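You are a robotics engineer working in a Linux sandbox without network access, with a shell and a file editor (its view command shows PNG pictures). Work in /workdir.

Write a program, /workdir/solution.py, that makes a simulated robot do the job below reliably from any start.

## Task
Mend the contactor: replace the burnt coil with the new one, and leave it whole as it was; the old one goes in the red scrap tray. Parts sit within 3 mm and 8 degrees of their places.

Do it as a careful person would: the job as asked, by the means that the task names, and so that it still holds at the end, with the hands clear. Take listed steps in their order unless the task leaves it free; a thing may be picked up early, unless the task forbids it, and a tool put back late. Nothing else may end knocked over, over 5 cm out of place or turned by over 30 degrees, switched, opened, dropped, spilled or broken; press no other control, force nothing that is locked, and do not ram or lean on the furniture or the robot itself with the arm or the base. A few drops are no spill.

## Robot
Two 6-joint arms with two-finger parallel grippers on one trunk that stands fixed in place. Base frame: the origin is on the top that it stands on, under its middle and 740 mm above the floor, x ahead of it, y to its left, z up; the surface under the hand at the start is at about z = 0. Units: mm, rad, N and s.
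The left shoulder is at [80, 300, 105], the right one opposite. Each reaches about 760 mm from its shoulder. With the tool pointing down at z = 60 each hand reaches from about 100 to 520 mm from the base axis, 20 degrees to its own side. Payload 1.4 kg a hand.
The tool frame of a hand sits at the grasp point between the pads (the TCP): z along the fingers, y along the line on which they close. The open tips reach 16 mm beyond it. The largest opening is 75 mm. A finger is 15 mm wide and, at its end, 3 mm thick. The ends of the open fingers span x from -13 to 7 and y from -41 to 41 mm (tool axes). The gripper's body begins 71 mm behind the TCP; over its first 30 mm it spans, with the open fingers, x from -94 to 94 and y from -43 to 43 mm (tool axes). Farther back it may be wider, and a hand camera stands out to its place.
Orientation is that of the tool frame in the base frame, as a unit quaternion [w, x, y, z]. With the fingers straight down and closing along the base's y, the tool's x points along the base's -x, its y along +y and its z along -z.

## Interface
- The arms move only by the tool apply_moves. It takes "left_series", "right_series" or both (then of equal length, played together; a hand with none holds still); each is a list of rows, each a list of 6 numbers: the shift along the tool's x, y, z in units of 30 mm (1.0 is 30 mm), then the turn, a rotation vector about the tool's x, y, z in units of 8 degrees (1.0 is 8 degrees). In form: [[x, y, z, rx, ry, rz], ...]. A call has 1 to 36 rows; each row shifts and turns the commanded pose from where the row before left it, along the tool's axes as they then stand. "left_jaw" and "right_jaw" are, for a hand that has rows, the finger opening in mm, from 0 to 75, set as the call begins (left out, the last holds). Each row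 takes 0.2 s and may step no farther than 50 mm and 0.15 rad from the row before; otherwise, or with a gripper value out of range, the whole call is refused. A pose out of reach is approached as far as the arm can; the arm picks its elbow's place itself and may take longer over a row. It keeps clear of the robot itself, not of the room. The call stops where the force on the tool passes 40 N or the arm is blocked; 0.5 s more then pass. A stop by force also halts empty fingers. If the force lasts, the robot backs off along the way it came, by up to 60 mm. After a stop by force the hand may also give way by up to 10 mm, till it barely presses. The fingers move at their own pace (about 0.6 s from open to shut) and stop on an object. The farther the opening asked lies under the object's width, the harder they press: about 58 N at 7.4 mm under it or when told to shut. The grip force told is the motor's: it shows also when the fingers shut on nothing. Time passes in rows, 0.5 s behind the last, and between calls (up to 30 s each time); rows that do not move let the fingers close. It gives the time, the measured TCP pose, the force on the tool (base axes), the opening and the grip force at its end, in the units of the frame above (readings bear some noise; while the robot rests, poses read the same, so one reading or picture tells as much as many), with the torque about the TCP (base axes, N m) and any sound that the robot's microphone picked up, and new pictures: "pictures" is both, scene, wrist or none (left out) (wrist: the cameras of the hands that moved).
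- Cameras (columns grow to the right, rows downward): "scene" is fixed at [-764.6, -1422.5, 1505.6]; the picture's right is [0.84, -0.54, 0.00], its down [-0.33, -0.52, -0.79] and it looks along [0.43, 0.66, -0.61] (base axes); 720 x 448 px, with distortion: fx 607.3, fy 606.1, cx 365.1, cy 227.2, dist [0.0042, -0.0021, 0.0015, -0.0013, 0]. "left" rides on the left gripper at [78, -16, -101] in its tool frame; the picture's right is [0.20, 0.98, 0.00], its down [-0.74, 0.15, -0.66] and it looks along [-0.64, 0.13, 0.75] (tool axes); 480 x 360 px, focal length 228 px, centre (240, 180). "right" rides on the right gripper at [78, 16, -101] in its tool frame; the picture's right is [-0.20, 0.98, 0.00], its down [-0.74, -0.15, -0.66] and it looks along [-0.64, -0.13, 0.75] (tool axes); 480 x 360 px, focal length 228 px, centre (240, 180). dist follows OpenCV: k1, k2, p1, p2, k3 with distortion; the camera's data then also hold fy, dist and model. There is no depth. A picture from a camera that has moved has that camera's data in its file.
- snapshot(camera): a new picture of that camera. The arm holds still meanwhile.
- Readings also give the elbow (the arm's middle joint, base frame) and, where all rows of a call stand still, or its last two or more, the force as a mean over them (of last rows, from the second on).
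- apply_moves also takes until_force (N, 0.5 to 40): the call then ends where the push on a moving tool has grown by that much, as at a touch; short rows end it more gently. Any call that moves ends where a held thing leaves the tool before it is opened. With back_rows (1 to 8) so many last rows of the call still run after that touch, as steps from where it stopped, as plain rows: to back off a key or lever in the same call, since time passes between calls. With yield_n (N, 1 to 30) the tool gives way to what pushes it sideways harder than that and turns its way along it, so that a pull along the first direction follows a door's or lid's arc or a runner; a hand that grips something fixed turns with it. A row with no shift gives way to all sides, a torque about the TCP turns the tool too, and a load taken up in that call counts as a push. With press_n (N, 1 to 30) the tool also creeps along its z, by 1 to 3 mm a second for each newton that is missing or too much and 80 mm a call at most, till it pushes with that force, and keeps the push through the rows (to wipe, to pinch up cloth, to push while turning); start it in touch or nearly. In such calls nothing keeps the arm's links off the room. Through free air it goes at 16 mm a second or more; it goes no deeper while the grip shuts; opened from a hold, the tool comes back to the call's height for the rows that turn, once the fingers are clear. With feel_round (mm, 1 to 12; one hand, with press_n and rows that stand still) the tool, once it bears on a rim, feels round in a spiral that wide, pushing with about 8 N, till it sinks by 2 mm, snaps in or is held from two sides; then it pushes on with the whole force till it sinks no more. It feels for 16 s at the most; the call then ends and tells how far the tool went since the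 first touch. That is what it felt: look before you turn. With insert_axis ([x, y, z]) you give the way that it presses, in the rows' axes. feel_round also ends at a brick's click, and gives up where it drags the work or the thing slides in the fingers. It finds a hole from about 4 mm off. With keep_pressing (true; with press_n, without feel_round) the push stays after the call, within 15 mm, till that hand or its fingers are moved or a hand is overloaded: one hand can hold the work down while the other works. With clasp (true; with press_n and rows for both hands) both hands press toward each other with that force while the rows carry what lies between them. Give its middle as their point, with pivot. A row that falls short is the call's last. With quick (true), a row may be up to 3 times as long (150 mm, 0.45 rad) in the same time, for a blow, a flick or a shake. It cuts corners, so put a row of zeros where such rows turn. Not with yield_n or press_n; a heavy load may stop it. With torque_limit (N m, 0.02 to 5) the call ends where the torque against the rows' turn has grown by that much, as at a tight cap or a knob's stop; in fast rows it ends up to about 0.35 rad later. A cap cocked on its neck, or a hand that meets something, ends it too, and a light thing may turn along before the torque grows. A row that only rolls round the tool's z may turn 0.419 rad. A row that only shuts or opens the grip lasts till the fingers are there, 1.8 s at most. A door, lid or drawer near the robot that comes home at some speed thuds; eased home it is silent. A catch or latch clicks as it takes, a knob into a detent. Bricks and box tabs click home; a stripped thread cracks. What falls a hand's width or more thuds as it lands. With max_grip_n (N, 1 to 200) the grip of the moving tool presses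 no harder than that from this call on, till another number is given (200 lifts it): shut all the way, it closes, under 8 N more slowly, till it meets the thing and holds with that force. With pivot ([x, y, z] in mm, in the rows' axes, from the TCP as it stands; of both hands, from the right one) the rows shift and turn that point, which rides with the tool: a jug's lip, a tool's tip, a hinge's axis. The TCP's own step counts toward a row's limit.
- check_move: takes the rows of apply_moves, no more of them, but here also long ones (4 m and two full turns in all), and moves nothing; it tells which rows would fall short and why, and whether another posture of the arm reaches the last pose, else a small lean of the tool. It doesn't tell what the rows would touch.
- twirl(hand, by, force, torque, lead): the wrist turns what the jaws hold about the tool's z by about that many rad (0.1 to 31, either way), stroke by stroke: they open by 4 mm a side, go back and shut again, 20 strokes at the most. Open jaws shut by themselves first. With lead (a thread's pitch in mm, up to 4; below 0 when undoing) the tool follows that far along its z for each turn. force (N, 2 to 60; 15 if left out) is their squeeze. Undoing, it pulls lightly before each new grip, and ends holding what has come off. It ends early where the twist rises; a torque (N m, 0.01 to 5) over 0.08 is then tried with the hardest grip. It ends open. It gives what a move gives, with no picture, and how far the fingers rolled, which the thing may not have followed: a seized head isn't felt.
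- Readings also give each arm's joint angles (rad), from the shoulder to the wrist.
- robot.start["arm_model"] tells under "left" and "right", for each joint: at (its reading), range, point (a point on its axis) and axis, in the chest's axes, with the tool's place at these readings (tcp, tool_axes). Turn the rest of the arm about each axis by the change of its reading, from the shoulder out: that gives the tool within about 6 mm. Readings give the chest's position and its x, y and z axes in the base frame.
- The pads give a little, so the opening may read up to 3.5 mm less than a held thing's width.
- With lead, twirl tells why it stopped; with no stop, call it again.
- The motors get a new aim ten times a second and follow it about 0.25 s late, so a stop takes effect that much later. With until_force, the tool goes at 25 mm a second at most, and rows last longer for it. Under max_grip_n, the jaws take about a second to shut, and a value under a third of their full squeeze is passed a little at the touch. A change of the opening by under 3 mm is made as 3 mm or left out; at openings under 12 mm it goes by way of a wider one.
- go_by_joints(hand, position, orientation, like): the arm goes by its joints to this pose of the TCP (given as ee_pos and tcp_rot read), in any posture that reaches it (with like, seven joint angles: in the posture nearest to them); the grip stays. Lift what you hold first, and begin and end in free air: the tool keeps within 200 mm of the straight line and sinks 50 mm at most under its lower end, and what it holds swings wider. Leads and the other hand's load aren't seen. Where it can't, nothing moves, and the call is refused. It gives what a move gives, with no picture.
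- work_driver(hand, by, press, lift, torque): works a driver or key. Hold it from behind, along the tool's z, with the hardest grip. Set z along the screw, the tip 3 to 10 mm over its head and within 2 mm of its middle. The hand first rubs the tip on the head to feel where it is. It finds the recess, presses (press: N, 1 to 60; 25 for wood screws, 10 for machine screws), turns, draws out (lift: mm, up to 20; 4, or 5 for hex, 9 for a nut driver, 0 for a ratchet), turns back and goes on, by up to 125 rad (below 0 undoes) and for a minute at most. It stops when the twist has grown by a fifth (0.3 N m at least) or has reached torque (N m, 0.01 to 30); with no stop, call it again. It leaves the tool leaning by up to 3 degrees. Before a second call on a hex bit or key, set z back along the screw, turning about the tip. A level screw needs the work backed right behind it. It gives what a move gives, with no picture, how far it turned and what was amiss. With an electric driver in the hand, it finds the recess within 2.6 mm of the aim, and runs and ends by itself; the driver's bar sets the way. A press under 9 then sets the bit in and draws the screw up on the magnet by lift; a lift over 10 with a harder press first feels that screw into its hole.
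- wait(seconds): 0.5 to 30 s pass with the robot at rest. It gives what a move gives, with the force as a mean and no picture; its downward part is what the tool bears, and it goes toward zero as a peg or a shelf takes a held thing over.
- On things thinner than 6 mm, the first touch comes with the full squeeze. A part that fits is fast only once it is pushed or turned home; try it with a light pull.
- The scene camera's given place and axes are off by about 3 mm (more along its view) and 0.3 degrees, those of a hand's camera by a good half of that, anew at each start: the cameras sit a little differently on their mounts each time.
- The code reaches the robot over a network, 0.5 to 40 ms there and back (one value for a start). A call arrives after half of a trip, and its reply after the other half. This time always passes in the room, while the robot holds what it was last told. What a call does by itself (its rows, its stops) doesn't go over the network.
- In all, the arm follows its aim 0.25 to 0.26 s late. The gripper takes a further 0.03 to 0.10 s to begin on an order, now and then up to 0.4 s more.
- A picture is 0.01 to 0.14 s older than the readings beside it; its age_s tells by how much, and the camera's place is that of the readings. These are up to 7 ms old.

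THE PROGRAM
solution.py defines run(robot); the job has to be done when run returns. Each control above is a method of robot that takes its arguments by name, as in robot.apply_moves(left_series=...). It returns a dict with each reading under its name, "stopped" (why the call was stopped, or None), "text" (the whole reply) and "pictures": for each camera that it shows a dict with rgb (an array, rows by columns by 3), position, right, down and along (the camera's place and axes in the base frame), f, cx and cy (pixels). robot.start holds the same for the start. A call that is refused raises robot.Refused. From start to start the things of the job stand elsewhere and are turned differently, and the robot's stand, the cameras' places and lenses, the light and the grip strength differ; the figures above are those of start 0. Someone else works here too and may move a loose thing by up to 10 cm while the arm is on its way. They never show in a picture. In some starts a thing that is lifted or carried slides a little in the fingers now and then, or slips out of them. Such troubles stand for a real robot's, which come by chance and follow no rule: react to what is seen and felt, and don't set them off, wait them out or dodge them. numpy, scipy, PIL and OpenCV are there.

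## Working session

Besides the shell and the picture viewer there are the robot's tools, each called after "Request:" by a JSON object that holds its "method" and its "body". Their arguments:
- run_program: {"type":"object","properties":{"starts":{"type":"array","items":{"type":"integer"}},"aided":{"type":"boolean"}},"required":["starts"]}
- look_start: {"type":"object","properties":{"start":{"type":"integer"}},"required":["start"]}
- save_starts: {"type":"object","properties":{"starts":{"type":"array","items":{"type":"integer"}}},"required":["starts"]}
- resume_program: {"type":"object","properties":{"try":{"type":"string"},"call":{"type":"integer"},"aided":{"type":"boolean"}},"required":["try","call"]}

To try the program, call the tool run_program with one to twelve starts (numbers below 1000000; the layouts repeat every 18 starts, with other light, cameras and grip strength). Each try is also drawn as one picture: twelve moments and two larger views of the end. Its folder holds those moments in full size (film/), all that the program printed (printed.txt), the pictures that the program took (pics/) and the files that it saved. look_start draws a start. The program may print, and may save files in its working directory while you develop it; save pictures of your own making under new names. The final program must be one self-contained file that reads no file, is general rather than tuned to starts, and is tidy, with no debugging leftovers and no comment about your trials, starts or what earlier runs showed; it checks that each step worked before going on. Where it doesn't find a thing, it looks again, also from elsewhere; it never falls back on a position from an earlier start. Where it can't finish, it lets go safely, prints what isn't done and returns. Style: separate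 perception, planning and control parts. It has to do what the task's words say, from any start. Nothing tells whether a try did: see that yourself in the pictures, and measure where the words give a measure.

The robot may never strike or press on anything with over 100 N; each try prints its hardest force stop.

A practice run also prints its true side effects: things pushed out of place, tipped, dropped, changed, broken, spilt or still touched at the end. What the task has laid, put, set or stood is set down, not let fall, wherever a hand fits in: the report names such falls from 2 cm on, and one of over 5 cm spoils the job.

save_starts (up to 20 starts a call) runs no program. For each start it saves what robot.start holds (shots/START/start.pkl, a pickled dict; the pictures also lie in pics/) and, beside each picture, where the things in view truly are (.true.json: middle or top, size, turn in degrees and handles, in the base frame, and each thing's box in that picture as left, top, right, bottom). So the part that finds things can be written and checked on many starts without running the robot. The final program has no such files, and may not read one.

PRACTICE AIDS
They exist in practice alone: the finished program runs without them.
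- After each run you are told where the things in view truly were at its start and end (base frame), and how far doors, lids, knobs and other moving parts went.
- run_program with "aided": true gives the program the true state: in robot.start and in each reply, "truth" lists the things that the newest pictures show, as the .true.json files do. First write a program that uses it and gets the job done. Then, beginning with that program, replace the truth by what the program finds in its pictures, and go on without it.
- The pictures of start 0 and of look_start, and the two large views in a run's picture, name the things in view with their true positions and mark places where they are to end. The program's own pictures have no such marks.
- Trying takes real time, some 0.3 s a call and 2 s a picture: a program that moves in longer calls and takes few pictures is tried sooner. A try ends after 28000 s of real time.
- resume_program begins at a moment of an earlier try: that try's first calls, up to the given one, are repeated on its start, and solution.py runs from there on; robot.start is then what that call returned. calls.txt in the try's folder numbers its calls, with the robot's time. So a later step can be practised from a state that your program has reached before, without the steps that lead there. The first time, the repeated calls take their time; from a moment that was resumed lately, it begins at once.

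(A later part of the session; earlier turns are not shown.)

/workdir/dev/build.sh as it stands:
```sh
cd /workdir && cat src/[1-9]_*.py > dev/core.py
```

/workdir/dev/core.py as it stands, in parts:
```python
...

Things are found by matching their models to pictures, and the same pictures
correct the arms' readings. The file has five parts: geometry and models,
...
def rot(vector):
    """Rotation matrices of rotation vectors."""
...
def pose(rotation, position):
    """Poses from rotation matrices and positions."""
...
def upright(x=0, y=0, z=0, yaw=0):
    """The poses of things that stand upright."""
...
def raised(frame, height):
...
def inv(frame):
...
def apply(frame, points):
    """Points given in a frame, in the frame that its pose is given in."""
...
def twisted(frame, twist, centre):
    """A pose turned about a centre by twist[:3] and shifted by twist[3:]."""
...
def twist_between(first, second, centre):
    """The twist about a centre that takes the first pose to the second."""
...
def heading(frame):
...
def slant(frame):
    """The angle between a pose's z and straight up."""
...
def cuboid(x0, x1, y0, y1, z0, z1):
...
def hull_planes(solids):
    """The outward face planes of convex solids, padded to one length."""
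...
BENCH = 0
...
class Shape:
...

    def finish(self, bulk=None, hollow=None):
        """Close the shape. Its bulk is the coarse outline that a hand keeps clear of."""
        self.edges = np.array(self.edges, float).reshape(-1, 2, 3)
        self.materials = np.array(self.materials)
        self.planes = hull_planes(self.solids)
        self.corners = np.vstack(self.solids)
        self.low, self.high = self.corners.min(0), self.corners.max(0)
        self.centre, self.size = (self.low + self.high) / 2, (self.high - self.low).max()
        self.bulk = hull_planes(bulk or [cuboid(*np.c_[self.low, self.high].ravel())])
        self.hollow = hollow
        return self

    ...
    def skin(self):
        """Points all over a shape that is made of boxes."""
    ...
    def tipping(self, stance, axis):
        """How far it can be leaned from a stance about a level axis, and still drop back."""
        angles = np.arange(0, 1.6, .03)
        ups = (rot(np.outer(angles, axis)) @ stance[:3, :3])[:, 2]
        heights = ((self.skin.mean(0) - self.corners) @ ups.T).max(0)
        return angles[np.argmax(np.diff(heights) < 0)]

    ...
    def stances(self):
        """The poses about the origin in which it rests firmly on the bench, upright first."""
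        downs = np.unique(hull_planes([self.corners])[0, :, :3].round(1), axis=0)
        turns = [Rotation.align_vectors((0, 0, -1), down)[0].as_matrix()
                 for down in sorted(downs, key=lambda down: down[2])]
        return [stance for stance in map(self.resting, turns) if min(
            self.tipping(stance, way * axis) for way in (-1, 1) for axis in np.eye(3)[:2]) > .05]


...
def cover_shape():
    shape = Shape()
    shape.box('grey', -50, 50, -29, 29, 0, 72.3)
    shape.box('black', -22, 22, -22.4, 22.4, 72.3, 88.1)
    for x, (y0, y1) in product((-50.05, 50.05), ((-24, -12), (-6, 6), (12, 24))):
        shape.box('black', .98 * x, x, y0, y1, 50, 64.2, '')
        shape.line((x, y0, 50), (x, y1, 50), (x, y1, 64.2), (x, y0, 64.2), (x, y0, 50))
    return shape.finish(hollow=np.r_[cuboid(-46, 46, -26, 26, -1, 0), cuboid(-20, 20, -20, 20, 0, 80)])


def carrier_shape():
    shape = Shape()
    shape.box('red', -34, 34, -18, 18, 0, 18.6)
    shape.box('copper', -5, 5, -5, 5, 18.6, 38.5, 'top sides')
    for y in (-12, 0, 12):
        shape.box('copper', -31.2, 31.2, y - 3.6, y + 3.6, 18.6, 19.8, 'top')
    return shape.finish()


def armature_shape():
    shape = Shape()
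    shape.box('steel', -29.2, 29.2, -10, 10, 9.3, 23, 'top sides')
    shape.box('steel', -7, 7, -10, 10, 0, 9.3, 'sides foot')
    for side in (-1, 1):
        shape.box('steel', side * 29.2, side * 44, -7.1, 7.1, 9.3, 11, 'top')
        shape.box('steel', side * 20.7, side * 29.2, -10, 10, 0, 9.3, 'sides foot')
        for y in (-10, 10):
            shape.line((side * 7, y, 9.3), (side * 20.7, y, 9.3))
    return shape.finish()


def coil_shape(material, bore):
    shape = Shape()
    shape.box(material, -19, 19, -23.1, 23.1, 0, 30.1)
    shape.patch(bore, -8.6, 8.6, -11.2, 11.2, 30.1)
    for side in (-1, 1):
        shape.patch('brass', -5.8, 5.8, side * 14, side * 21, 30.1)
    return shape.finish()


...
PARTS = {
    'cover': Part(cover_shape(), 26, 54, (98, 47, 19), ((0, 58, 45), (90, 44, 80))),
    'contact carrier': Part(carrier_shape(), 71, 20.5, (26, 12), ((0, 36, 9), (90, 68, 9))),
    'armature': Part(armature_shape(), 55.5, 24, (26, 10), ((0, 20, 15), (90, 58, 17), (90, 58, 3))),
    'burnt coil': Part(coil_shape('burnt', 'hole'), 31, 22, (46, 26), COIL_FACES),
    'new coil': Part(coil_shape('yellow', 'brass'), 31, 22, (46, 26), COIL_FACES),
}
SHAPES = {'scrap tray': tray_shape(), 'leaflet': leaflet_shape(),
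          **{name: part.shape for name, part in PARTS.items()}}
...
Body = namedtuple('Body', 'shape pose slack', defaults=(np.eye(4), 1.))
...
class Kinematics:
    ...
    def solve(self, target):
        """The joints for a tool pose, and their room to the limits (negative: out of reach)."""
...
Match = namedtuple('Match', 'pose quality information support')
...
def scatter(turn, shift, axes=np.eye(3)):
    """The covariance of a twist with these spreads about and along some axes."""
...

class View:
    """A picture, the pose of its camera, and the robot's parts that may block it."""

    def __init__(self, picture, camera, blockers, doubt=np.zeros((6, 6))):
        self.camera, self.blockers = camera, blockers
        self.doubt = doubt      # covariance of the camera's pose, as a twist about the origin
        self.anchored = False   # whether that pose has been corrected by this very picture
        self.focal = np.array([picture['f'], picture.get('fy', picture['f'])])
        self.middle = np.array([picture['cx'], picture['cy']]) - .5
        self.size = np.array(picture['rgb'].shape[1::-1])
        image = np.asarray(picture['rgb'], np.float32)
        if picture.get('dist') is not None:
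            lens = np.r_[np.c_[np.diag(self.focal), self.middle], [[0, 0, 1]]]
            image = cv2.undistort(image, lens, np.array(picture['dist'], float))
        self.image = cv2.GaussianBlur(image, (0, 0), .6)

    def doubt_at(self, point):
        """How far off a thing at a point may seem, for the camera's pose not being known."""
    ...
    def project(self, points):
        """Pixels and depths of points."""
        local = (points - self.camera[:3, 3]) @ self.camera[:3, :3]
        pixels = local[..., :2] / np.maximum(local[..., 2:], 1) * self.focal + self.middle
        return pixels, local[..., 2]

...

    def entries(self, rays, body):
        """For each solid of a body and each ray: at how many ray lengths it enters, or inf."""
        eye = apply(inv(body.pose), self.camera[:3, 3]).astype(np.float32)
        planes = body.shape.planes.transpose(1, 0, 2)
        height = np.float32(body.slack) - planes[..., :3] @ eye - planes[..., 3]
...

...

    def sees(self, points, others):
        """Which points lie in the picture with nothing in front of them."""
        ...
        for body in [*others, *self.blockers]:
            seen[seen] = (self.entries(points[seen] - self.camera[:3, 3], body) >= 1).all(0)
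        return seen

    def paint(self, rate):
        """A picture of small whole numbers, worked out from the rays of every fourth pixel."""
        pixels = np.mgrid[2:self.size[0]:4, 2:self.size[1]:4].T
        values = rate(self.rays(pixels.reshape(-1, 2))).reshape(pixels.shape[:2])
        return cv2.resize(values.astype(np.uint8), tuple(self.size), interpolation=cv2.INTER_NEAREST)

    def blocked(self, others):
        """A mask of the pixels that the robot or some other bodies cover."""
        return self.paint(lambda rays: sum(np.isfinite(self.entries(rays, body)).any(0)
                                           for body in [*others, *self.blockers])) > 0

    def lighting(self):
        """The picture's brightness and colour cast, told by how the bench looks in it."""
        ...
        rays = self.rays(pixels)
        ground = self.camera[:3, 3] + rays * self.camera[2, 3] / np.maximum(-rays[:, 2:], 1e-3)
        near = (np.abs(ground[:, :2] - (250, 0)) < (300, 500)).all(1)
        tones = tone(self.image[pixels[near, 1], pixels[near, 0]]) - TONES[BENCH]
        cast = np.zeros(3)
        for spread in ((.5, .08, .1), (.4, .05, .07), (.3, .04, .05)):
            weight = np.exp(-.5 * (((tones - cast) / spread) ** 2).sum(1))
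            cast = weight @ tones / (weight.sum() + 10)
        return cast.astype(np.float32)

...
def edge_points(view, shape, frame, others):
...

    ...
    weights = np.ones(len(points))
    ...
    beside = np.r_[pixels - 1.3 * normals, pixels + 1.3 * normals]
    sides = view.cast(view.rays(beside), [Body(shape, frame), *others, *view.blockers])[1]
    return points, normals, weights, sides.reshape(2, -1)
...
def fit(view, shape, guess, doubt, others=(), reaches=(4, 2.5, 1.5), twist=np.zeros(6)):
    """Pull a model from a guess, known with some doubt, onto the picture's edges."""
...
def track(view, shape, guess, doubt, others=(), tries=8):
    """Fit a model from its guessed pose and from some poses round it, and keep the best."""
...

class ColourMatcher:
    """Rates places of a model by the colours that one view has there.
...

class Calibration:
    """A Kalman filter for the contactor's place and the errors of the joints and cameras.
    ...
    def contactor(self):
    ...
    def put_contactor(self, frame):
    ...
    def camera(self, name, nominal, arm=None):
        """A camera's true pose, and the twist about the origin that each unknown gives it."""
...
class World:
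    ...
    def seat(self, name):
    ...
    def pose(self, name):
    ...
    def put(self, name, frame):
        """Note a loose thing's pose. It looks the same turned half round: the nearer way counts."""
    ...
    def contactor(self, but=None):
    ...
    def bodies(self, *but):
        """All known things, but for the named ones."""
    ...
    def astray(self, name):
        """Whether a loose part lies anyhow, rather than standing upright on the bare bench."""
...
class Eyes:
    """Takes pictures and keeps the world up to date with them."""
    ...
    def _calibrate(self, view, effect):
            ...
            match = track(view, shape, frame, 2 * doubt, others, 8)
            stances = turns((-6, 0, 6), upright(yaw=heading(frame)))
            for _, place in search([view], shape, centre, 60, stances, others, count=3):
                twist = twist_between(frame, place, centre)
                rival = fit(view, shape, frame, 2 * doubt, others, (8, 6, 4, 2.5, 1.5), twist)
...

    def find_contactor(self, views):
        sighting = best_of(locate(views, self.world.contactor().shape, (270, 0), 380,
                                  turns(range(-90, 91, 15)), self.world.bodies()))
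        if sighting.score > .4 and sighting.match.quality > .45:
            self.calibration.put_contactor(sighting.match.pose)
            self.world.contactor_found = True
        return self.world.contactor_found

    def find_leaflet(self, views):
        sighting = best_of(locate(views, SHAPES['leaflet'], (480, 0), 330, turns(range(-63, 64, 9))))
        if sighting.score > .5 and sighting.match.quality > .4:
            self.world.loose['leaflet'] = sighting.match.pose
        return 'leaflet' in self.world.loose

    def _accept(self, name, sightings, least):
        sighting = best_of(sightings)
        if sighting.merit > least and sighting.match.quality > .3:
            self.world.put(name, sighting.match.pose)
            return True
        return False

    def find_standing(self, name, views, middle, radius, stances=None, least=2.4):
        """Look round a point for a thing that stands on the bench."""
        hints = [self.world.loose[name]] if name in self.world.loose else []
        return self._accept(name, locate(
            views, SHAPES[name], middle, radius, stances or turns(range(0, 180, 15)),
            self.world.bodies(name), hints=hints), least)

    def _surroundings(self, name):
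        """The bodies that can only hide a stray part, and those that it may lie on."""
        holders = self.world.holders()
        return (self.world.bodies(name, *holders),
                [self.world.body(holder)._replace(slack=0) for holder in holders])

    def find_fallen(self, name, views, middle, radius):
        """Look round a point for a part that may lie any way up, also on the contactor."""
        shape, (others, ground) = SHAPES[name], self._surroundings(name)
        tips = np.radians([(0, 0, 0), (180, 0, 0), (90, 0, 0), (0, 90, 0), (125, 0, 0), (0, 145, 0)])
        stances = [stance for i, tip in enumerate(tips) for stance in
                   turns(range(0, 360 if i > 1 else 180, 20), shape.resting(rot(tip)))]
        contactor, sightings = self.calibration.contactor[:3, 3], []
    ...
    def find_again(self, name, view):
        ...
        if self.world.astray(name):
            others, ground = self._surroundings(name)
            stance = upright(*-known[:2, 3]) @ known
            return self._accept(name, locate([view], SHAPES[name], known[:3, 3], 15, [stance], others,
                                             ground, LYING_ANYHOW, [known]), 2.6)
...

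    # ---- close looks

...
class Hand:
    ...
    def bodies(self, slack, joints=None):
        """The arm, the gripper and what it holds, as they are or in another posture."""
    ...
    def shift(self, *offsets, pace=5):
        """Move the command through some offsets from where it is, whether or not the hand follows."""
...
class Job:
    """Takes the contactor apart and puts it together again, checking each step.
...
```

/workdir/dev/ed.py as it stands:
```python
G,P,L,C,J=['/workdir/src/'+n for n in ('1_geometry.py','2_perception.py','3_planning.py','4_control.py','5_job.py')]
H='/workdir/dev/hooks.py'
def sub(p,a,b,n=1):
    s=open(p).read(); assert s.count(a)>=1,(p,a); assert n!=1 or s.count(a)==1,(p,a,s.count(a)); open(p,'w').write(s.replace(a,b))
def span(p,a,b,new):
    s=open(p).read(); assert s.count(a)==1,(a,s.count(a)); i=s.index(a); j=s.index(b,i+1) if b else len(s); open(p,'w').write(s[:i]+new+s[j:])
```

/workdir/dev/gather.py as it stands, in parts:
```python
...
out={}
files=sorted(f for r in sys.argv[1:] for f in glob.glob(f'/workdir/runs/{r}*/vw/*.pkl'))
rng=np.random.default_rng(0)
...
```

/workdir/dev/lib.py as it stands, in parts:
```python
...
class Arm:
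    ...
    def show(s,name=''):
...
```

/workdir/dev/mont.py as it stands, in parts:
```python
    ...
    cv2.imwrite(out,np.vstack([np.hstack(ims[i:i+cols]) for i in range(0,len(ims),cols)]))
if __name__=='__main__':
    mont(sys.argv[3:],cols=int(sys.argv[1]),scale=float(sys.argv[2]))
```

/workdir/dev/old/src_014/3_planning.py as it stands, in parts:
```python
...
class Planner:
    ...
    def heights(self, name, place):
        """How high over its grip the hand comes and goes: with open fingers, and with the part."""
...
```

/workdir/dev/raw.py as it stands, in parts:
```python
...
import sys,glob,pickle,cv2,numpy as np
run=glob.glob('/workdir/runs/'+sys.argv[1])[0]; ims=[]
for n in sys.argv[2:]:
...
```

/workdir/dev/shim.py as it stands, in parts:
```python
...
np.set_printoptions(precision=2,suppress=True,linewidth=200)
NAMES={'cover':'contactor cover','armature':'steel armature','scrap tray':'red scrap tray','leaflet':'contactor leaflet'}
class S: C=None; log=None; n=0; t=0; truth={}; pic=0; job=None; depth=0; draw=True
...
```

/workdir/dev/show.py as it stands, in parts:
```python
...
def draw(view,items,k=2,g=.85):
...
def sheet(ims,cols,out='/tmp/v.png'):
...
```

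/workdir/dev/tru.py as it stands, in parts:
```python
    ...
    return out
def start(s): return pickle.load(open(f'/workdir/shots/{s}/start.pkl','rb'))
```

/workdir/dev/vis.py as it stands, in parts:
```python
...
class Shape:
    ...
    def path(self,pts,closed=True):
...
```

```bash
cd /workdir/dev; cat > /tmp/e2.py <<'E'
import sys; sys.path.insert(0,'/workdir/dev')
from ed import *
sub(G,'''    def finish(self, bulk=None, hollow=None):
        """Close the shape. Its bulk is the coarse outline that a hand keeps clear of."""
''','''    def finish(self, bulk=None, mass_height=0, hollow=None):
        """Close the shape. Its bulk is the coarse outline that a hand keeps clear of."""
''')
sub(G,"        self.hollow = hollow\n","        self.mass_centre, self.hollow = np.array([0, 0, mass_height]), hollow\n")
sub(G,"self.skin.mean(0) - self.corners","self.mass_centre - self.corners")
sub(G,"angles[np.argmax(np.diff(heights) < 0)]","angles[np.argmax([*np.diff(heights) < 0, True])]")
sub(G,"downs = np.unique(hull_planes([self.corners])[0, :, :3].round(1), axis=0)","downs = np.unique((50 * hull_planes([self.corners])[0, :, :3]).round(), axis=0)")
sub(G,"    return shape.finish(hollow=np.r_[cuboid(-46, 46, -26, 26, -1, 0), cuboid(-20, 20, -20, 20, 0, 80)])",
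"    hollow = np.r_[cuboid(-46, 46, -26, 26, -1, 0), cuboid(-20, 20, -20, 20, 0, 80)]\n    return shape.finish(mass_height=49, hollow=hollow)")
sub(G,"""18.6, 19.8, 'top')
    return shape.finish()""","""18.6, 19.8, 'top')
    return shape.finish(mass_height=11)""")
sub(G,"""(side * 20.7, y, 9.3))
    return shape.finish()""","""(side * 20.7, y, 9.3))
    return shape.finish(mass_height=13)""")
sub(G,"""side * 21, 30.1)
    return shape.finish()""","""side * 21, 30.1)
    return shape.finish(mass_height=15)""")

# ---------- perception: casting as free functions
span(P,"    def entries(self, rays, body):","    def sees(self","")
sub(P,'''class View:
''','''def entries(eye, rays, body):
    """For each solid of a body and each ray: at how many ray lengths it enters, or inf."""
    eye = apply(inv(body.pose), eye).astype(np.float32)
    planes = body.shape.planes.transpose(1, 0, 2)
    height = np.float32(body.slack) - planes[..., :3] @ eye - planes[..., 3]
    slope = planes[..., :3] @ (rays @ body.pose[:3, :3]).astype(np.float32).T
    reach = height[..., None] / np.where(np.abs(slope) < 1e-9, np.float32(1e-9), slope)
    enter = np.where(slope < 0, reach, 0).max(0)
    leave = np.where(slope >= 0, reach, np.inf).min(0)
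    return np.where(enter < leave, enter, np.inf)


def cast(eye, rays, bodies):
    """Depth and material of what rays meet of some bodies: inf and the bench if nothing."""
    depths = np.vstack([np.full(len(rays), np.inf)]
                       + [entries(eye, rays, body._replace(slack=0)) for body in bodies])
    materials = np.concatenate([[BENCH]] + [body.shape.materials for body in bodies])
    return depths.min(0), materials[depths.argmin(0)]


class View:
''')
sub(P,"        self.camera, self.blockers = camera, blockers\n","        self.camera, self.eye, self.blockers = camera, camera[:3, 3], blockers\n")
sub(P,"local = (points - self.camera[:3, 3]) @ self.camera[:3, :3]","local = (points - self.eye) @ self.camera[:3, :3]")
sub(P,"(self.entries(points[seen] - self.camera[:3, 3], body) >= 1)","(entries(self.eye, points[seen] - self.eye, body) >= 1)")
span(P,"    def paint(self, rate):","    def lighting(self)",'''    def paint(self, rate):
        """A picture of values that are worked out from the rays of every fourth pixel."""
        pixels = np.mgrid[2:self.size[0]:4, 2:self.size[1]:4].T
        values = np.float32(rate(self.rays(pixels.reshape(-1, 2)))).T.reshape(*pixels.shape[:2], -1)
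        return cv2.resize(values, tuple(self.size), interpolation=cv2.INTER_NEAREST)

    def blocked(self, others):
        """A mask of the pixels that the robot or some other bodies cover."""
        return self.paint(lambda rays: sum(np.isfinite(entries(self.eye, rays, body)).any(0)
                                           for body in [*others, *self.blockers])) > 0

''')
sub(P,"ground = self.camera[:3, 3] + rays * self.camera[2, 3] / np.maximum","ground = self.eye + rays * self.eye[2] / np.maximum")
sub(P,'''        cast = np.zeros(3)
        for spread in ((.5, .08, .1), (.4, .05, .07), (.3, .04, .05)):
            weight = np.exp(-.5 * (((tones - cast) / spread) ** 2).sum(1))
            cast = weight @ tones / (weight.sum() + 10)
        return cast.astype(np.float32)''','''        tint = np.zeros(3)
        for spread in ((.5, .08, .1), (.4, .05, .07), (.3, .04, .05)):
            weight = np.exp(-.5 * (((tones - tint) / spread) ** 2).sum(1))
            tint = weight @ tones / (weight.sum() + 10)
        return tint.astype(np.float32)''')
sub(P,"sides = view.cast(view.rays(beside), [Body","sides = cast(view.eye, view.rays(beside), [Body")

span(P,"class ColourMatcher:","class Calibration:",'''def fit_jointly(views, shape, guess, doubt, others):
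    """Fit a model to one view after the other, each of which adds to what is known of its pose."""
    matches = []
    for view in views:
        centre = apply(guess, shape.centre)
        seeming = doubt + view.doubt_at(centre)
        match = fit(view, shape, guess, seeming, others, (6, 4, 2.5, 1.5))
        twist = doubt @ np.linalg.solve(seeming, twist_between(guess, match.pose, centre))
        noise = 2 * inv(match.information + inv(scatter(10, 3000)))
        guess, doubt = twisted(guess, twist, centre), doubt - doubt @ inv(seeming + noise) @ doubt
        matches.append(match)
    support = np.array([match.support for match in matches])
    quality = support @ [match.quality for match in matches] / (support.sum() + 1e-6)
    return matches[-1]._replace(quality=quality, support=support.sum())


SIGHTS = Rotation.random(600, 0).as_matrix()   # frames whose z are directions from all round


@lru_cache
def aspects(shape):
    """For each of the sights, points with their materials: 120 on a shape, and 40 just round it."""
    cells, found = np.argwhere(np.ones((26, 26))), []
    for sight in SIGHTS:
        outline = (shape.corners - shape.centre) @ sight[:, :2]
        spots = outline.min(0) + (cells / cells.max() * 1.2 - .1) * np.ptp(outline, axis=0)
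        eye = shape.centre + 3000 * sight[:, 2]
        rays = shape.centre + spots @ sight[:, :2].T - eye
        depth, materials = cast(eye, rays, [Body(shape)])
        hit = np.isfinite(depth)
        gap, nearest = cKDTree(cells[hit]).query(cells)
        materials[~hit] = np.bincount(materials[hit]).argmax()
        chosen = [np.flatnonzero(mask)[np.linspace(0, mask.sum() - 1, count).astype(int)]
                  for mask, count in ((hit, 120), ((gap > 1.1) & (gap < 3), 40))]
        found.append(np.c_[eye + rays * depth[hit][nearest, None], materials][np.r_[*chosen]])
    return np.float32(found)[..., :3], np.int16(found)[..., 3]


class ColourMatcher:
    """Rates poses of a model by the colours that one view has there.

    Other bodies are masked out, but for the ground: those on which the thing may lie."""

    def __init__(self, view, shape, others, ground):
        self.view, self.shape = view, shape
        depth, behind = view.paint(lambda rays: cast(view.eye, rays, ground)).transpose(2, 0, 1)
        explained = np.take_along_axis(view.odds, behind.astype(int)[None], 0).clip(0)
        odds = (view.odds - explained * (behind != BENCH)) * ~view.blocked(others)
        self.odds, self.depth = np.pad(odds, ((0, 0), (1, 1), (1, 1))), np.pad(depth, 1)

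    def rate(self, frames):
        """The mean log odds of the model's colours at some poses, less those just round it."""
        if len(frames) > 2000:
            return np.concatenate([self.rate(half) for half in np.array_split(frames, 2)])
        towards = (self.view.eye - apply(frames, self.shape.centre[None])) @ frames[:, :3, :3]
        sight = (towards[:, 0] @ SIGHTS[:, :, 2].T).argmax(1)
        points, materials = (values[sight] for values in aspects(self.shape))
        pixels, depth = self.view.project(apply(frames, points))
        column, row = np.moveaxis(np.clip(pixels + 1.5, 0, self.view.size + 1).astype(int), 2, 0)
        odds = self.odds[materials, row, column] * (depth > 1) * (depth < self.depth[row, column] + 5)
        return odds[:, :120].mean(1) - odds[:, 120:].clip(0).mean(1) / 2


class Terrain:
    """The heights of the bench and of some bodies on it."""

    def __init__(self, bodies):
        self.heights = np.zeros((1200, 1200), np.float32)
        solids = [apply(body.pose, solid) for body in bodies for solid in body.shape.solids]
        for solid in sorted(solids, key=lambda solid: solid[:, 2].max()):
            cv2.fillConvexPoly(self.heights, cv2.convexHull(self._cells(solid)), solid[:, 2].max())

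    @staticmethod
    def _cells(points):
        return (points[..., :2] / 1.5 + 600.5).clip(0, 1199).astype(np.int32)

    def settle(self, shape, frames):
        """The poses in which a shape comes to rest if it is lowered from some poses and let tip."""
        if len(frames) > 2000:
            return np.concatenate([self.settle(shape, half) for half in np.array_split(frames, 2)])
        turns, middles = frames[:, :3, :3].copy(), apply(frames, shape.mass_centre[None])
        todo = np.arange(len(frames))
        for step in (0, .25, .2, .2, .15, .1, .07, .05, .03, .02, .01, .005, 0):
            arms = (shape.skin - shape.mass_centre) @ turns[todo].transpose(0, 2, 1)
            column, row = np.moveaxis(self._cells(middles[todo] + arms), 2, 0)
            needs = self.heights[row, column] - arms[..., 2]
            level, give = needs.max(1, keepdims=True), 6 * step + .03
            load = np.exp((needs - level) / give)[..., None]
            load, arms = load / load.sum(1, keepdims=True), arms[..., :2]
            prop = (load * arms).sum(1, keepdims=True)
            stiffness = (load * (arms - prop)).transpose(0, 2, 1) @ (arms - prop) / give
            lean = np.linalg.solve(stiffness + np.eye(2), prop.transpose(0, 2, 1))[..., 0]
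            lean *= np.minimum(1, step / (np.linalg.norm(lean, axis=1, keepdims=True) + 1e-9))
            turns[todo] = rot(np.c_[lean[:, 1], -lean[:, 0], 0 * level]) @ turns[todo]
            moved, middles[todo, :, 2] = np.abs(middles[todo, :, 2] - level)[:, 0], level
            todo = todo if len(todo) < len(frames) or step else todo[moved > .5]
            if not len(todo):
                break
        return pose(turns, middles[:, 0] - turns @ shape.mass_centre)


def grid(step, reach):
    """Level shifts on a square grid, up to so many steps each way."""
    line = np.arange(-reach, reach + 1) * step
    return np.array([(x, y, 0) for x in line for y in line])


def turns(degrees):
    """Upright poses over the origin, at some headings."""
    return upright(yaw=np.radians(degrees))


def strewn(middle, radius, stances=np.eye(4)[None], yaw=0, swing=np.pi):
    """Some stances, strewn all over a disc, at headings that lie within a swing of a yaw."""
    count = int(np.clip(radius ** 2 / 5, 300, 12000) * np.sqrt(len(stances)))
    area, bearing, turn = np.random.default_rng(0).random((3, count))
    x, y = radius * np.sqrt(area) * [np.cos(2 * np.pi * bearing), np.sin(2 * np.pi * bearing)]
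    places = upright(middle[0] + x, middle[1] + y, 0, yaw + swing * (2 * turn - 1))
    return places @ np.resize(stances, places.shape)


def leaders(shape, frames, scores, count):
    """The best of some poses, no two of which put the model's corners in much the same places."""
    corners, scores, chosen = apply(frames, shape.high[None] * (1, 0, 1)), scores.copy(), []
    middles, axes = apply(frames, shape.centre[None])[:, 0], frames[:, :3, :3]
    for _ in range(count):
        best = scores.argmax()
        near = np.linalg.norm(middles - middles[best], axis=1) / shape.size
        agree = (axes * axes[best]).sum(1)
        scores[near < 1] -= .5 / count
        scores[(near < .2) & (agree[:, 2] > .9) & (np.abs(agree[:, 0]) > .95)] = -np.inf
        chosen.append(frames[best])
    return np.array(chosen)


def search(views, shape, seeds, count, others=(), ground=(), terrain=None, hints=()):
    """The poses in which a model's colours fit best, bred from some seeds, as (score, pose).

    On a terrain, each pose is first let settle. Hints are rated and given as they are."""
    matchers = [ColourMatcher(view, shape, others, ground) for view in views]

    def rate(frames):
        return sum(matcher.rate(frames) for matcher in matchers)

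    def settle(frames):
        return terrain.settle(shape, frames) if terrain else frames

    frames, random = settle(seeds), np.random.default_rng(0)
    frames = leaders(shape, frames, rate(frames), 3 * count)
    for spread in (1, .6, .3):
        x, y, yaw = spread * random.normal(size=(3, 30, 1)) * (np.arange(30) > 0)[:, None]
        step, middles = min(shape.size / 12, 15), apply(frames, shape.centre[None])[:, 0].T
        trials = (upright(middles[0] + step * x, middles[1] + step * y, 0, 15 * yaw / shape.size)
                  @ upright(*-middles[:2]) @ frames)
        trials = settle(trials.reshape(-1, 4, 4))
        scores = rate(trials).reshape(30, -1)
        frames = trials.reshape(30, -1, 4, 4)[scores.argmax(0), np.arange(len(frames))]
    frames = np.array([*leaders(shape, frames, scores.max(0), count), *hints])
    return [(score, frame) for score, frame in zip(rate(frames), frames) if score > -.5]


class Sighting(namedtuple('Sighting', 'score match')):
    """A place where a model fits, with the scores of its colours and of its edges."""

    @property
    def merit(self):
        quality, support = self.match.quality, self.match.support
        return min(self.score, 2.5) + 6 * quality * support / (support + 30)


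def best_of(sightings):
    return max(sightings, default=Sighting(-9, Match(np.eye(4), 0, None, 0)),
               key=lambda sighting: sighting.merit)


# How a thing may be off a pose that it was tried in: the spreads of its turn and of its shift.
ON_THE_BENCH = (.006, .006, .12), (12, 12, 1.5)
PERCHED = (.1, .1, .12), (6, 6, 4)


def locate(views, shape, seeds, others=(), hints=()):
    """Find a standing thing by its colours, then by its edges in any one of some views."""
    return best_of(Sighting(score, fit_jointly([view], shape, frame, scatter(*ON_THE_BENCH), others))
                   for score, frame in search(views, shape, seeds, 6, others, hints=hints)
                   for view in views)


def locate_fallen(views, shape, seeds, others, ground, hints=()):
    """Find a part that may lie anyhow on the bench or on the ground, by all of some views."""
    sightings = []
    for score, frame in search(views, shape, seeds, 16, others, ground, Terrain(ground), hints):
        flat = any(np.abs(frame[2] - stance[2]).max() < .5 and frame[2, :3] @ stance[2, :3] > .999
                   for stance in shape.stances)
        doubt = scatter(*ON_THE_BENCH if flat else PERCHED)
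        sightings.append(Sighting(score, fit_jointly(views, shape, frame, doubt, [*others, *ground])))
    return best_of(sightings)


''')
sub(P,"""    corners, scores, chosen = apply(frames, shape.high[None] * (1, 0, 1)), scores.copy(), []
""","""    scores, chosen = scores.copy(), []
""")
sub(P,"The best of some poses, no two of which put the model's corners in much the same places.","The best of some poses: no two alike, and not all in one place.")
span(P,"            stances = turns((-6, 0, 6)","                twist = twist_between(frame, place","""            seeds = strewn(centre, 60, yaw=heading(frame), swing=.1)
            for _, place in search([view], shape, seeds, 3, others):
""")
span(P,"    def find_contactor(self","    # ---- close looks",'''    def find_contactor(self, views):
        seeds = strewn((270, 0), 380, swing=np.pi / 2)
        score, match = locate(views, self.world.contactor().shape, seeds, self.world.bodies())
        if score > .4 and match.quality > .45:
            self.calibration.put_contactor(match.pose)
            self.world.contactor_found = True
        return self.world.contactor_found

    def find_leaflet(self, views):
        score, match = locate(views, SHAPES['leaflet'], strewn((480, 0), 330, swing=1.1))
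        if score > .5 and match.quality > .4:
            self.world.loose['leaflet'] = match.pose
        return 'leaflet' in self.world.loose

    def _accept(self, name, sighting, least):
        if sighting.merit > least and sighting.match.quality > .3:
            self.world.put(name, sighting.match.pose)
            return True
        return False

    def find_standing(self, name, views, middle, radius, least=2.4, **headings):
        """Look round a point for a thing that stands on the bench."""
        hints = [self.world.loose[name]] if name in self.world.loose else []
        return self._accept(name, locate(views, SHAPES[name], strewn(middle, radius, **headings),
                                         self.world.bodies(name), hints), least)

    def find_fallen(self, name, views, middle, radius, least=3.4):
        """Look round a point for a part that may lie any way up, also on or in other things."""
        world, shape = self.world, SHAPES[name]
        hints = [world.loose[name]] if name in world.loose else []
        if np.linalg.norm((world.seat(name)[:3, 3] - middle)[:2]) < radius + 10:
            hints += [raised(world.seat(name), height) for height in (0, 7, 14, 25)]
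        stances = [stance for stance in shape.stances if stance[2, :2].sum() >= 0]
        leaflet = [world.body(thing) for thing in {'leaflet'} & set(world.loose)]
        ground = [body._replace(slack=0) for body in world.bodies(name, 'leaflet')]
        seeds = strewn(middle, radius, np.array(stances))
        return self._accept(name, locate_fallen(views, shape, seeds, leaflet, ground, hints), least)

    def find_again(self, name, view):
        """Look for a loose thing where it was, then as far round as it may have been moved."""
        known = self.world.loose[name]
        middle = apply(known, SHAPES[name].centre)
        if name in self.world.tumbled or self.world.astray(name):
            return self.find_fallen(name, [view], middle, 20, 2.8)
        return (self.find_standing(name, [view], middle, 25, 3.9, yaw=heading(known), swing=.25)
                or self.find_standing(name, [view], middle, 160, 3))

''')
sub(P,'''        others, ground = self._surroundings(name)
        match = track(view, SHAPES[name], known, doubt, [*others, *ground])
''','''        match = track(view, SHAPES[name], known, doubt, self.world.bodies(name))
''')
E
python /tmp/e2.py; sh build.sh; cat > startcheck.py <<'E'
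import sys,pickle,json,glob,types,time; sys.path.insert(0,'/workdir/dev')
import numpy as np, core as c
np.set_printoptions(precision=1,suppress=True,linewidth=200)
NAMES={'cover':'contactor cover','armature':'steel armature','scrap tray':'red scrap tray','leaflet':'contactor leaflet'}
def job(s):
    st=pickle.load(open(f'/workdir/shots/{s}/start.pkl','rb'))
    truth={}
    for f in glob.glob(f'/workdir/shots/{s}/**/*.true.json',recursive=True):
        d=json.load(open(f))
        for t in (d if isinstance(d,list) else d.get('things',[])):
            if 'centre' in t or 'middle' in t: truth[t['name']]=t
    return c.Job(types.SimpleNamespace(start=st,Refused=Exception)),st,truth
if __name__=='__main__':
    _loc=c.locate; last=[]
    def loc(*a,**k):
        r=_loc(*a,**k); last[:]=[r]; return r
    c.locate=loc
    for s in map(int,sys.argv[1:]):
        t0=time.time()
        j,st,truth=job(s); e,w=j.eyes,j.world; P=st['pictures']; out=[f'{s:2d}']
        def rep(name,shape):
            g=last[0]; t=truth.get(NAMES.get(name,name)); ctr=np.array(t['centre'] if t and 'centre' in t else t['middle'] if t else [9e3]*3)
            d=np.linalg.norm((c.apply(g.match.pose,shape.centre)-ctr)[:2])
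            out.append(f'{name[-7:]} {g.merit:3.1f} s{g.score:3.1f} q{g.match.quality:.2f} e{d:.0f}'+(' BAD' if d>25 else ''))
        e.find_leaflet([e.view(n,p) for n,p in P.items()]); rep('leaflet',c.SHAPES['leaflet'])
        views=[e.view(n,p) for n,p in P.items()]
        ok=e.find_contactor(views); rep('cover',w.contactor().shape)
        if ok:
            views=[e.view(n,p) for n,p in P.items()]
            for name in ('scrap tray','new coil'):
                e.find_standing(name,views,w.calibration.contactor[:3,3],420,1.5); rep(name,c.SHAPES[name])
        print(' | '.join(out),f'{time.time()-t0:.0f}s',flush=True)
E
export OMP_NUM_THREADS=1 OPENBLAS_NUM_THREADS=1; python startcheck.py 0 1 2; python - <<'E'
import core as c,numpy as np
np.set_printoptions(precision=2,suppress=True)
for n,p in list(c.PARTS.items())[:4]:
    s=p.shape; print(n,len(s.skin))
    for st in s.stances: print('   up',st[2,:3],'tips',[round(np.degrees(s.tipping(st,w*a))) for w in (-1,1) for a in np.eye(3)[:2]])
E
```

```text
Traceback (most recent call last):
  File "/workdir/dev/startcheck.py", line 2, in <module>
    import numpy as np, core as c
  File "/workdir/dev/core.py", line 238
    return angles[np.argmax([*np.diff(heights) < 0, True])]
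                                               ^
SyntaxError: invalid syntax
Traceback (most recent call last):
  File "<stdin>", line 1, in <module>
  File "/workdir/dev/core.py", line 238
    return angles[np.argmax([*np.diff(heights) < 0, True])]
                                               ^
SyntaxError: invalid syntax
```

```bash
cd /workdir/dev; python - <<'E'
from ed import *
sub(G,"angles[np.argmax([*np.diff(heights) < 0, True])]","angles[np.argmax(np.diff(heights, append=0) < 0)]")
E
sh build.sh; export OMP_NUM_THREADS=1 OPENBLAS_NUM_THREADS=1; python startcheck.py 0 1 2; python - <<'E'
import core as c,numpy as np
np.set_printoptions(precision=2,suppress=True)
for n,p in list(c.PARTS.items())[:4]:
    s=p.shape; print(n,len(s.skin))
    for st in s.stances: print('   up',st[2,:3],'tips',[round(np.degrees(s.tipping(st,w*a))) for w in (-1,1) for a in np.eye(3)[:2]])
E
```

```text
 0 | leaflet 3.6 s1.4 q0.40 e29 BAD | cover 5.3 s2.0 q0.69 e10 | ap tray 6.6 s2.1 q0.85 e3 | ew coil 2.4 s1.1 q0.72 e9 8s
 1 | leaflet 5.7 s2.1 q0.67 e3 | cover 6.0 s1.9 q0.79 e10 | ap tray 7.3 s2.7 q0.90 e8 | ew coil 2.8 s1.1 q0.62 e9 6s
 2 | leaflet 5.6 s2.0 q0.64 e5 | cover 6.3 s2.6 q0.68 e5 | ap tray 6.3 s1.9 q0.85 e12 | ew coil 3.8 s1.8 q0.52 e5 6s
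cover 544
   up [0. 0. 1.] tips [31, 46, 31, 46]
   up [1. 0. 0.] tips [31, 26, 31, 45]
   up [0. 1. 0.] tips [60, 60, 60, 60]
   up [ 0. -1.  0.] tips [60, 60, 60, 60]
   up [-1.  0.  0.] tips [31, 45, 31, 26]
   up [-0.  0. -1.] tips [29, 65, 29, 65]
contact carrier 346
   up [0. 0. 1.] tips [58, 72, 58, 72]
   up [1. 0. 0.] tips [28, 12, 28, 17]
   up [0. 1. 0.] tips [31, 62, 22, 62]
   up [ 0. -1.  0.] tips [22, 62, 31, 62]
   up [-1.  0.  0.] tips [28, 17, 28, 12]
   up [ 0.    0.84 -0.54] tips [10, 60, 46, 60]
   up [ 0.   -0.84 -0.54] tips [46, 60, 10, 60]
   up [ 0.56  0.   -0.83] tips [36, 24, 36, 43]
   up [-0.56  0.   -0.83] tips [36, 43, 36, 24]
   up [-0.  0. -1.] tips [10, 10, 10, 10]
armature 194
   up [0. 0. 1.] tips [38, 86, 38, 86]
   up [0. 1. 0.] tips [53, 81, 45, 81]
   up [ 0. -1.  0.] tips [45, 81, 53, 81]
   up [-0.  0. -1.] tips [45, 91, 45, 91]
burnt coil 370
   up [0. 0. 1.] tips [57, 52, 57, 52]
   up [1. 0. 0.] tips [50, 38, 50, 38]
   up [0. 1. 0.] tips [33, 40, 33, 40]
   up [ 0. -1.  0.] tips [33, 40, 33, 40]
   up [-1.  0.  0.] tips [50, 38, 50, 38]
   up [-0.  0. -1.] tips [57, 52, 57, 52]
```

```bash
cd /workdir/dev; export OMP_NUM_THREADS=1 OPENBLAS_NUM_THREADS=1; cp core.py /tmp/core_sc.py; (python startcheck.py $(seq 0 53) > /tmp/sc_a.txt 2>&1 &) ; cat > fallcheck.py <<'E'
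"""fallcheck.py <run globs>: redo the hunts of some runs; overlays go to /tmp/fc/"""
import sys,glob,os,pickle,time,types; sys.path.insert(0,'/workdir/dev')
import numpy as np, cv2, core as c, vw, show
np.set_printoptions(precision=1,suppress=True,linewidth=200)
def episodes(run):
    fs=sorted(glob.glob(run+'/vw/*.pkl'),key=lambda f:int(os.path.basename(f).split('_')[0]))
    for i,f in enumerate(fs):
        if f.endswith('scene.pkl') and i>8:
            d=pickle.load(open(f,'rb')); w=d['world']
            names=[n for n in w.lost if n in w.tumbled]
            if names: yield names[0],[g for g in fs[i-2:i] if names[0] in pickle.load(open(g,'rb'))['world'].lost and 'scene' not in g]+[f]
def truth_of(name,files):
    t=None;C=None
    for f in files:
        d=pickle.load(open(f,'rb')); t=d['truth'].get(vw.NAMES.get(name,name),t); C=d.get('C')
    return t,C
def error(name,T,w,t,C):
    if t is None: return None
    true=np.array(t['centre'])
    if C is not None: T=c.inv(w.calibration.contactor)@T; true=c.apply(c.inv(C),true)
    return c.apply(T,c.SHAPES[name].centre)-true, np.degrees(c.slant(T))-t['tilt']
def crop(view,shape,T,others,size=130):
    im=show.draw(view,[(shape,T,others)],3); u=view.project(c.apply(T,shape.centre))[0]
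    s=int(size*1.5) if shape.size>95 else size
    x,y=(np.clip(u-s/2,0,view.size-s)*3).astype(int); return cv2.resize(im[y:y+3*s,x:x+3*s],(300,300),interpolation=cv2.INTER_AREA)
last=[]
_lf=c.locate_fallen
def lf(*a,**k):
    r=_lf(*a,**k); last[:]=[r]; return r
c.locate_fallen=lf
if __name__=='__main__':
    os.makedirs('/tmp/fc',exist_ok=True); ims=[]
    for pat in sys.argv[1:]:
      for run in sorted(glob.glob('/workdir/runs/'+pat)):
        for name,files in episodes(run):
            L=[vw.load(f) for f in files]; views=[l[0] for l in L]; w=L[-1][1]; t,C=truth_of(name,files)
            e=c.Eyes(None,w,{}); t0=time.time(); mid=w.lost[name][:3,3]
            ok=e.find_fallen(name,views[::-1] if 0 else views[-1:]+views[:-1],mid,220); s=last[0]; er=error(name,s.match.pose,w,t,C)
            tag=os.path.basename(run)+':'+os.path.basename(files[-1])[:-10]
            print(tag,name,ok,f'm {s.merit:.1f} s {s.score:.1f} q {s.match.quality:.2f} n {s.match.support:.0f}',er and f'err {er[0]} tilt {t["tilt"]} {er[1]:+.0f} z {t["centre"][2]}',f'{time.time()-t0:.0f}s',flush=True)
            for v in (views[:-1]*2)[:2]:
                im=crop(v,c.SHAPES[name],s.match.pose,w.bodies(name)); cv2.putText(im,tag,(3,14),0,.5,(0,0,255),1); ims.append(im)
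    for k in range(0,len(ims),24): show.sheet(ims[k:k+24],6,f'/tmp/fc/{k//24}.png')
E
python fallcheck.py '021_start*'
```

```text
021_start0:037 cover True m 6.7 s 3.0 q 0.75 n 438 err [ 0.4 -1.1  1. ] tilt 0 +0 z 71.0 8s
021_start13:036 cover True m 3.5 s 1.7 q 0.34 n 188 err [-2.1  1.1 -0.5] tilt 90 +0 z 29.0 6s
021_start15:132 armature True m 4.6 s 5.0 q 0.39 n 250 err [-9.1 -2.8 -1.3] tilt 0 +0 z 12.0 3s
021_start15:172 armature True m 5.5 s 2.3 q 0.59 n 291 err [ 0.6 -0.5 -0.5] tilt 0 +4 z 73.0 4s
021_start17:150 armature True m 5.1 s 4.7 q 0.46 n 386 err [ 3.  -0.6 -1.1] tilt 90 +0 z 10.0 2s
021_start4:035 cover True m 7.1 s 4.3 q 0.80 n 601 err [-0.5 -1.7  1.1] tilt 0 +0 z 71.0 9s
021_start4:050 cover True m 7.0 s 3.8 q 0.79 n 617 err [-0.6 -2.1  1.5] tilt 0 +0 z 71.0 9s
021_start4:065 cover True m 6.7 s 3.2 q 0.74 n 551 err [-0.7  2.1  2. ] tilt 0 +0 z 71.0 10s
021_start4:217 armature True m 5.7 s 6.2 q 0.58 n 320 err [ 0.2 -1.1 -1.1] tilt 180 -0 z 12.0 4s
021_start9:142 armature True m 5.5 s 2.6 q 0.58 n 195 err [ 1.1 -0.1 -2. ] tilt 88 -0 z 17.0 4s
021_start9:156 armature True m 5.6 s 2.8 q 0.57 n 298 err [ 1.1  0.6 -1. ] tilt 88 +2 z 17.0 4s
021_start9:204 armature True m 4.9 s 4.8 q 0.45 n 269 err [ 0.3 -1.3 -1.2] tilt 90 -0 z 10.0 3s
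021_start9:218 armature True m 5.4 s 3.1 q 0.54 n 240 err [-2.3 -1.1 -1. ] tilt 90 -0 z 10.0 3s
021_start9:234 armature True m 5.4 s 4.5 q 0.52 n 303 err [-0.9 -1.2 -0.6] tilt 90 +0 z 10.0 3s
021_start9:249 armature True m 5.3 s 4.7 q 0.51 n 302 err [-2.4 -0.3 -3.3] tilt 90 -0 z 10.0 4s
021_start9:263 armature True m 5.4 s 3.3 q 0.55 n 242 err [-0.4 -1.  -1. ] tilt 90 -0 z 10.0 3s
021_start9:279 armature True m 5.2 s 5.1 q 0.49 n 307 err [-4.3 -1.4 -1.1] tilt 90 -0 z 10.0 3s
021_start9:302 armature True m 5.0 s 4.5 q 0.46 n 304 err [-1.1 -1.1 -1. ] tilt 90 +0 z 10.0 3s
021_start9:336 armature True m 5.3 s 4.9 q 0.51 n 295 err [-0.7 -1.  -0.9] tilt 0 +0 z 12.0 3s
021_start9:366 armature True m 5.0 s 4.4 q 0.47 n 279 err [ 1.3  0.4 -1.1] tilt 90 +0 z 10.0 3s
```

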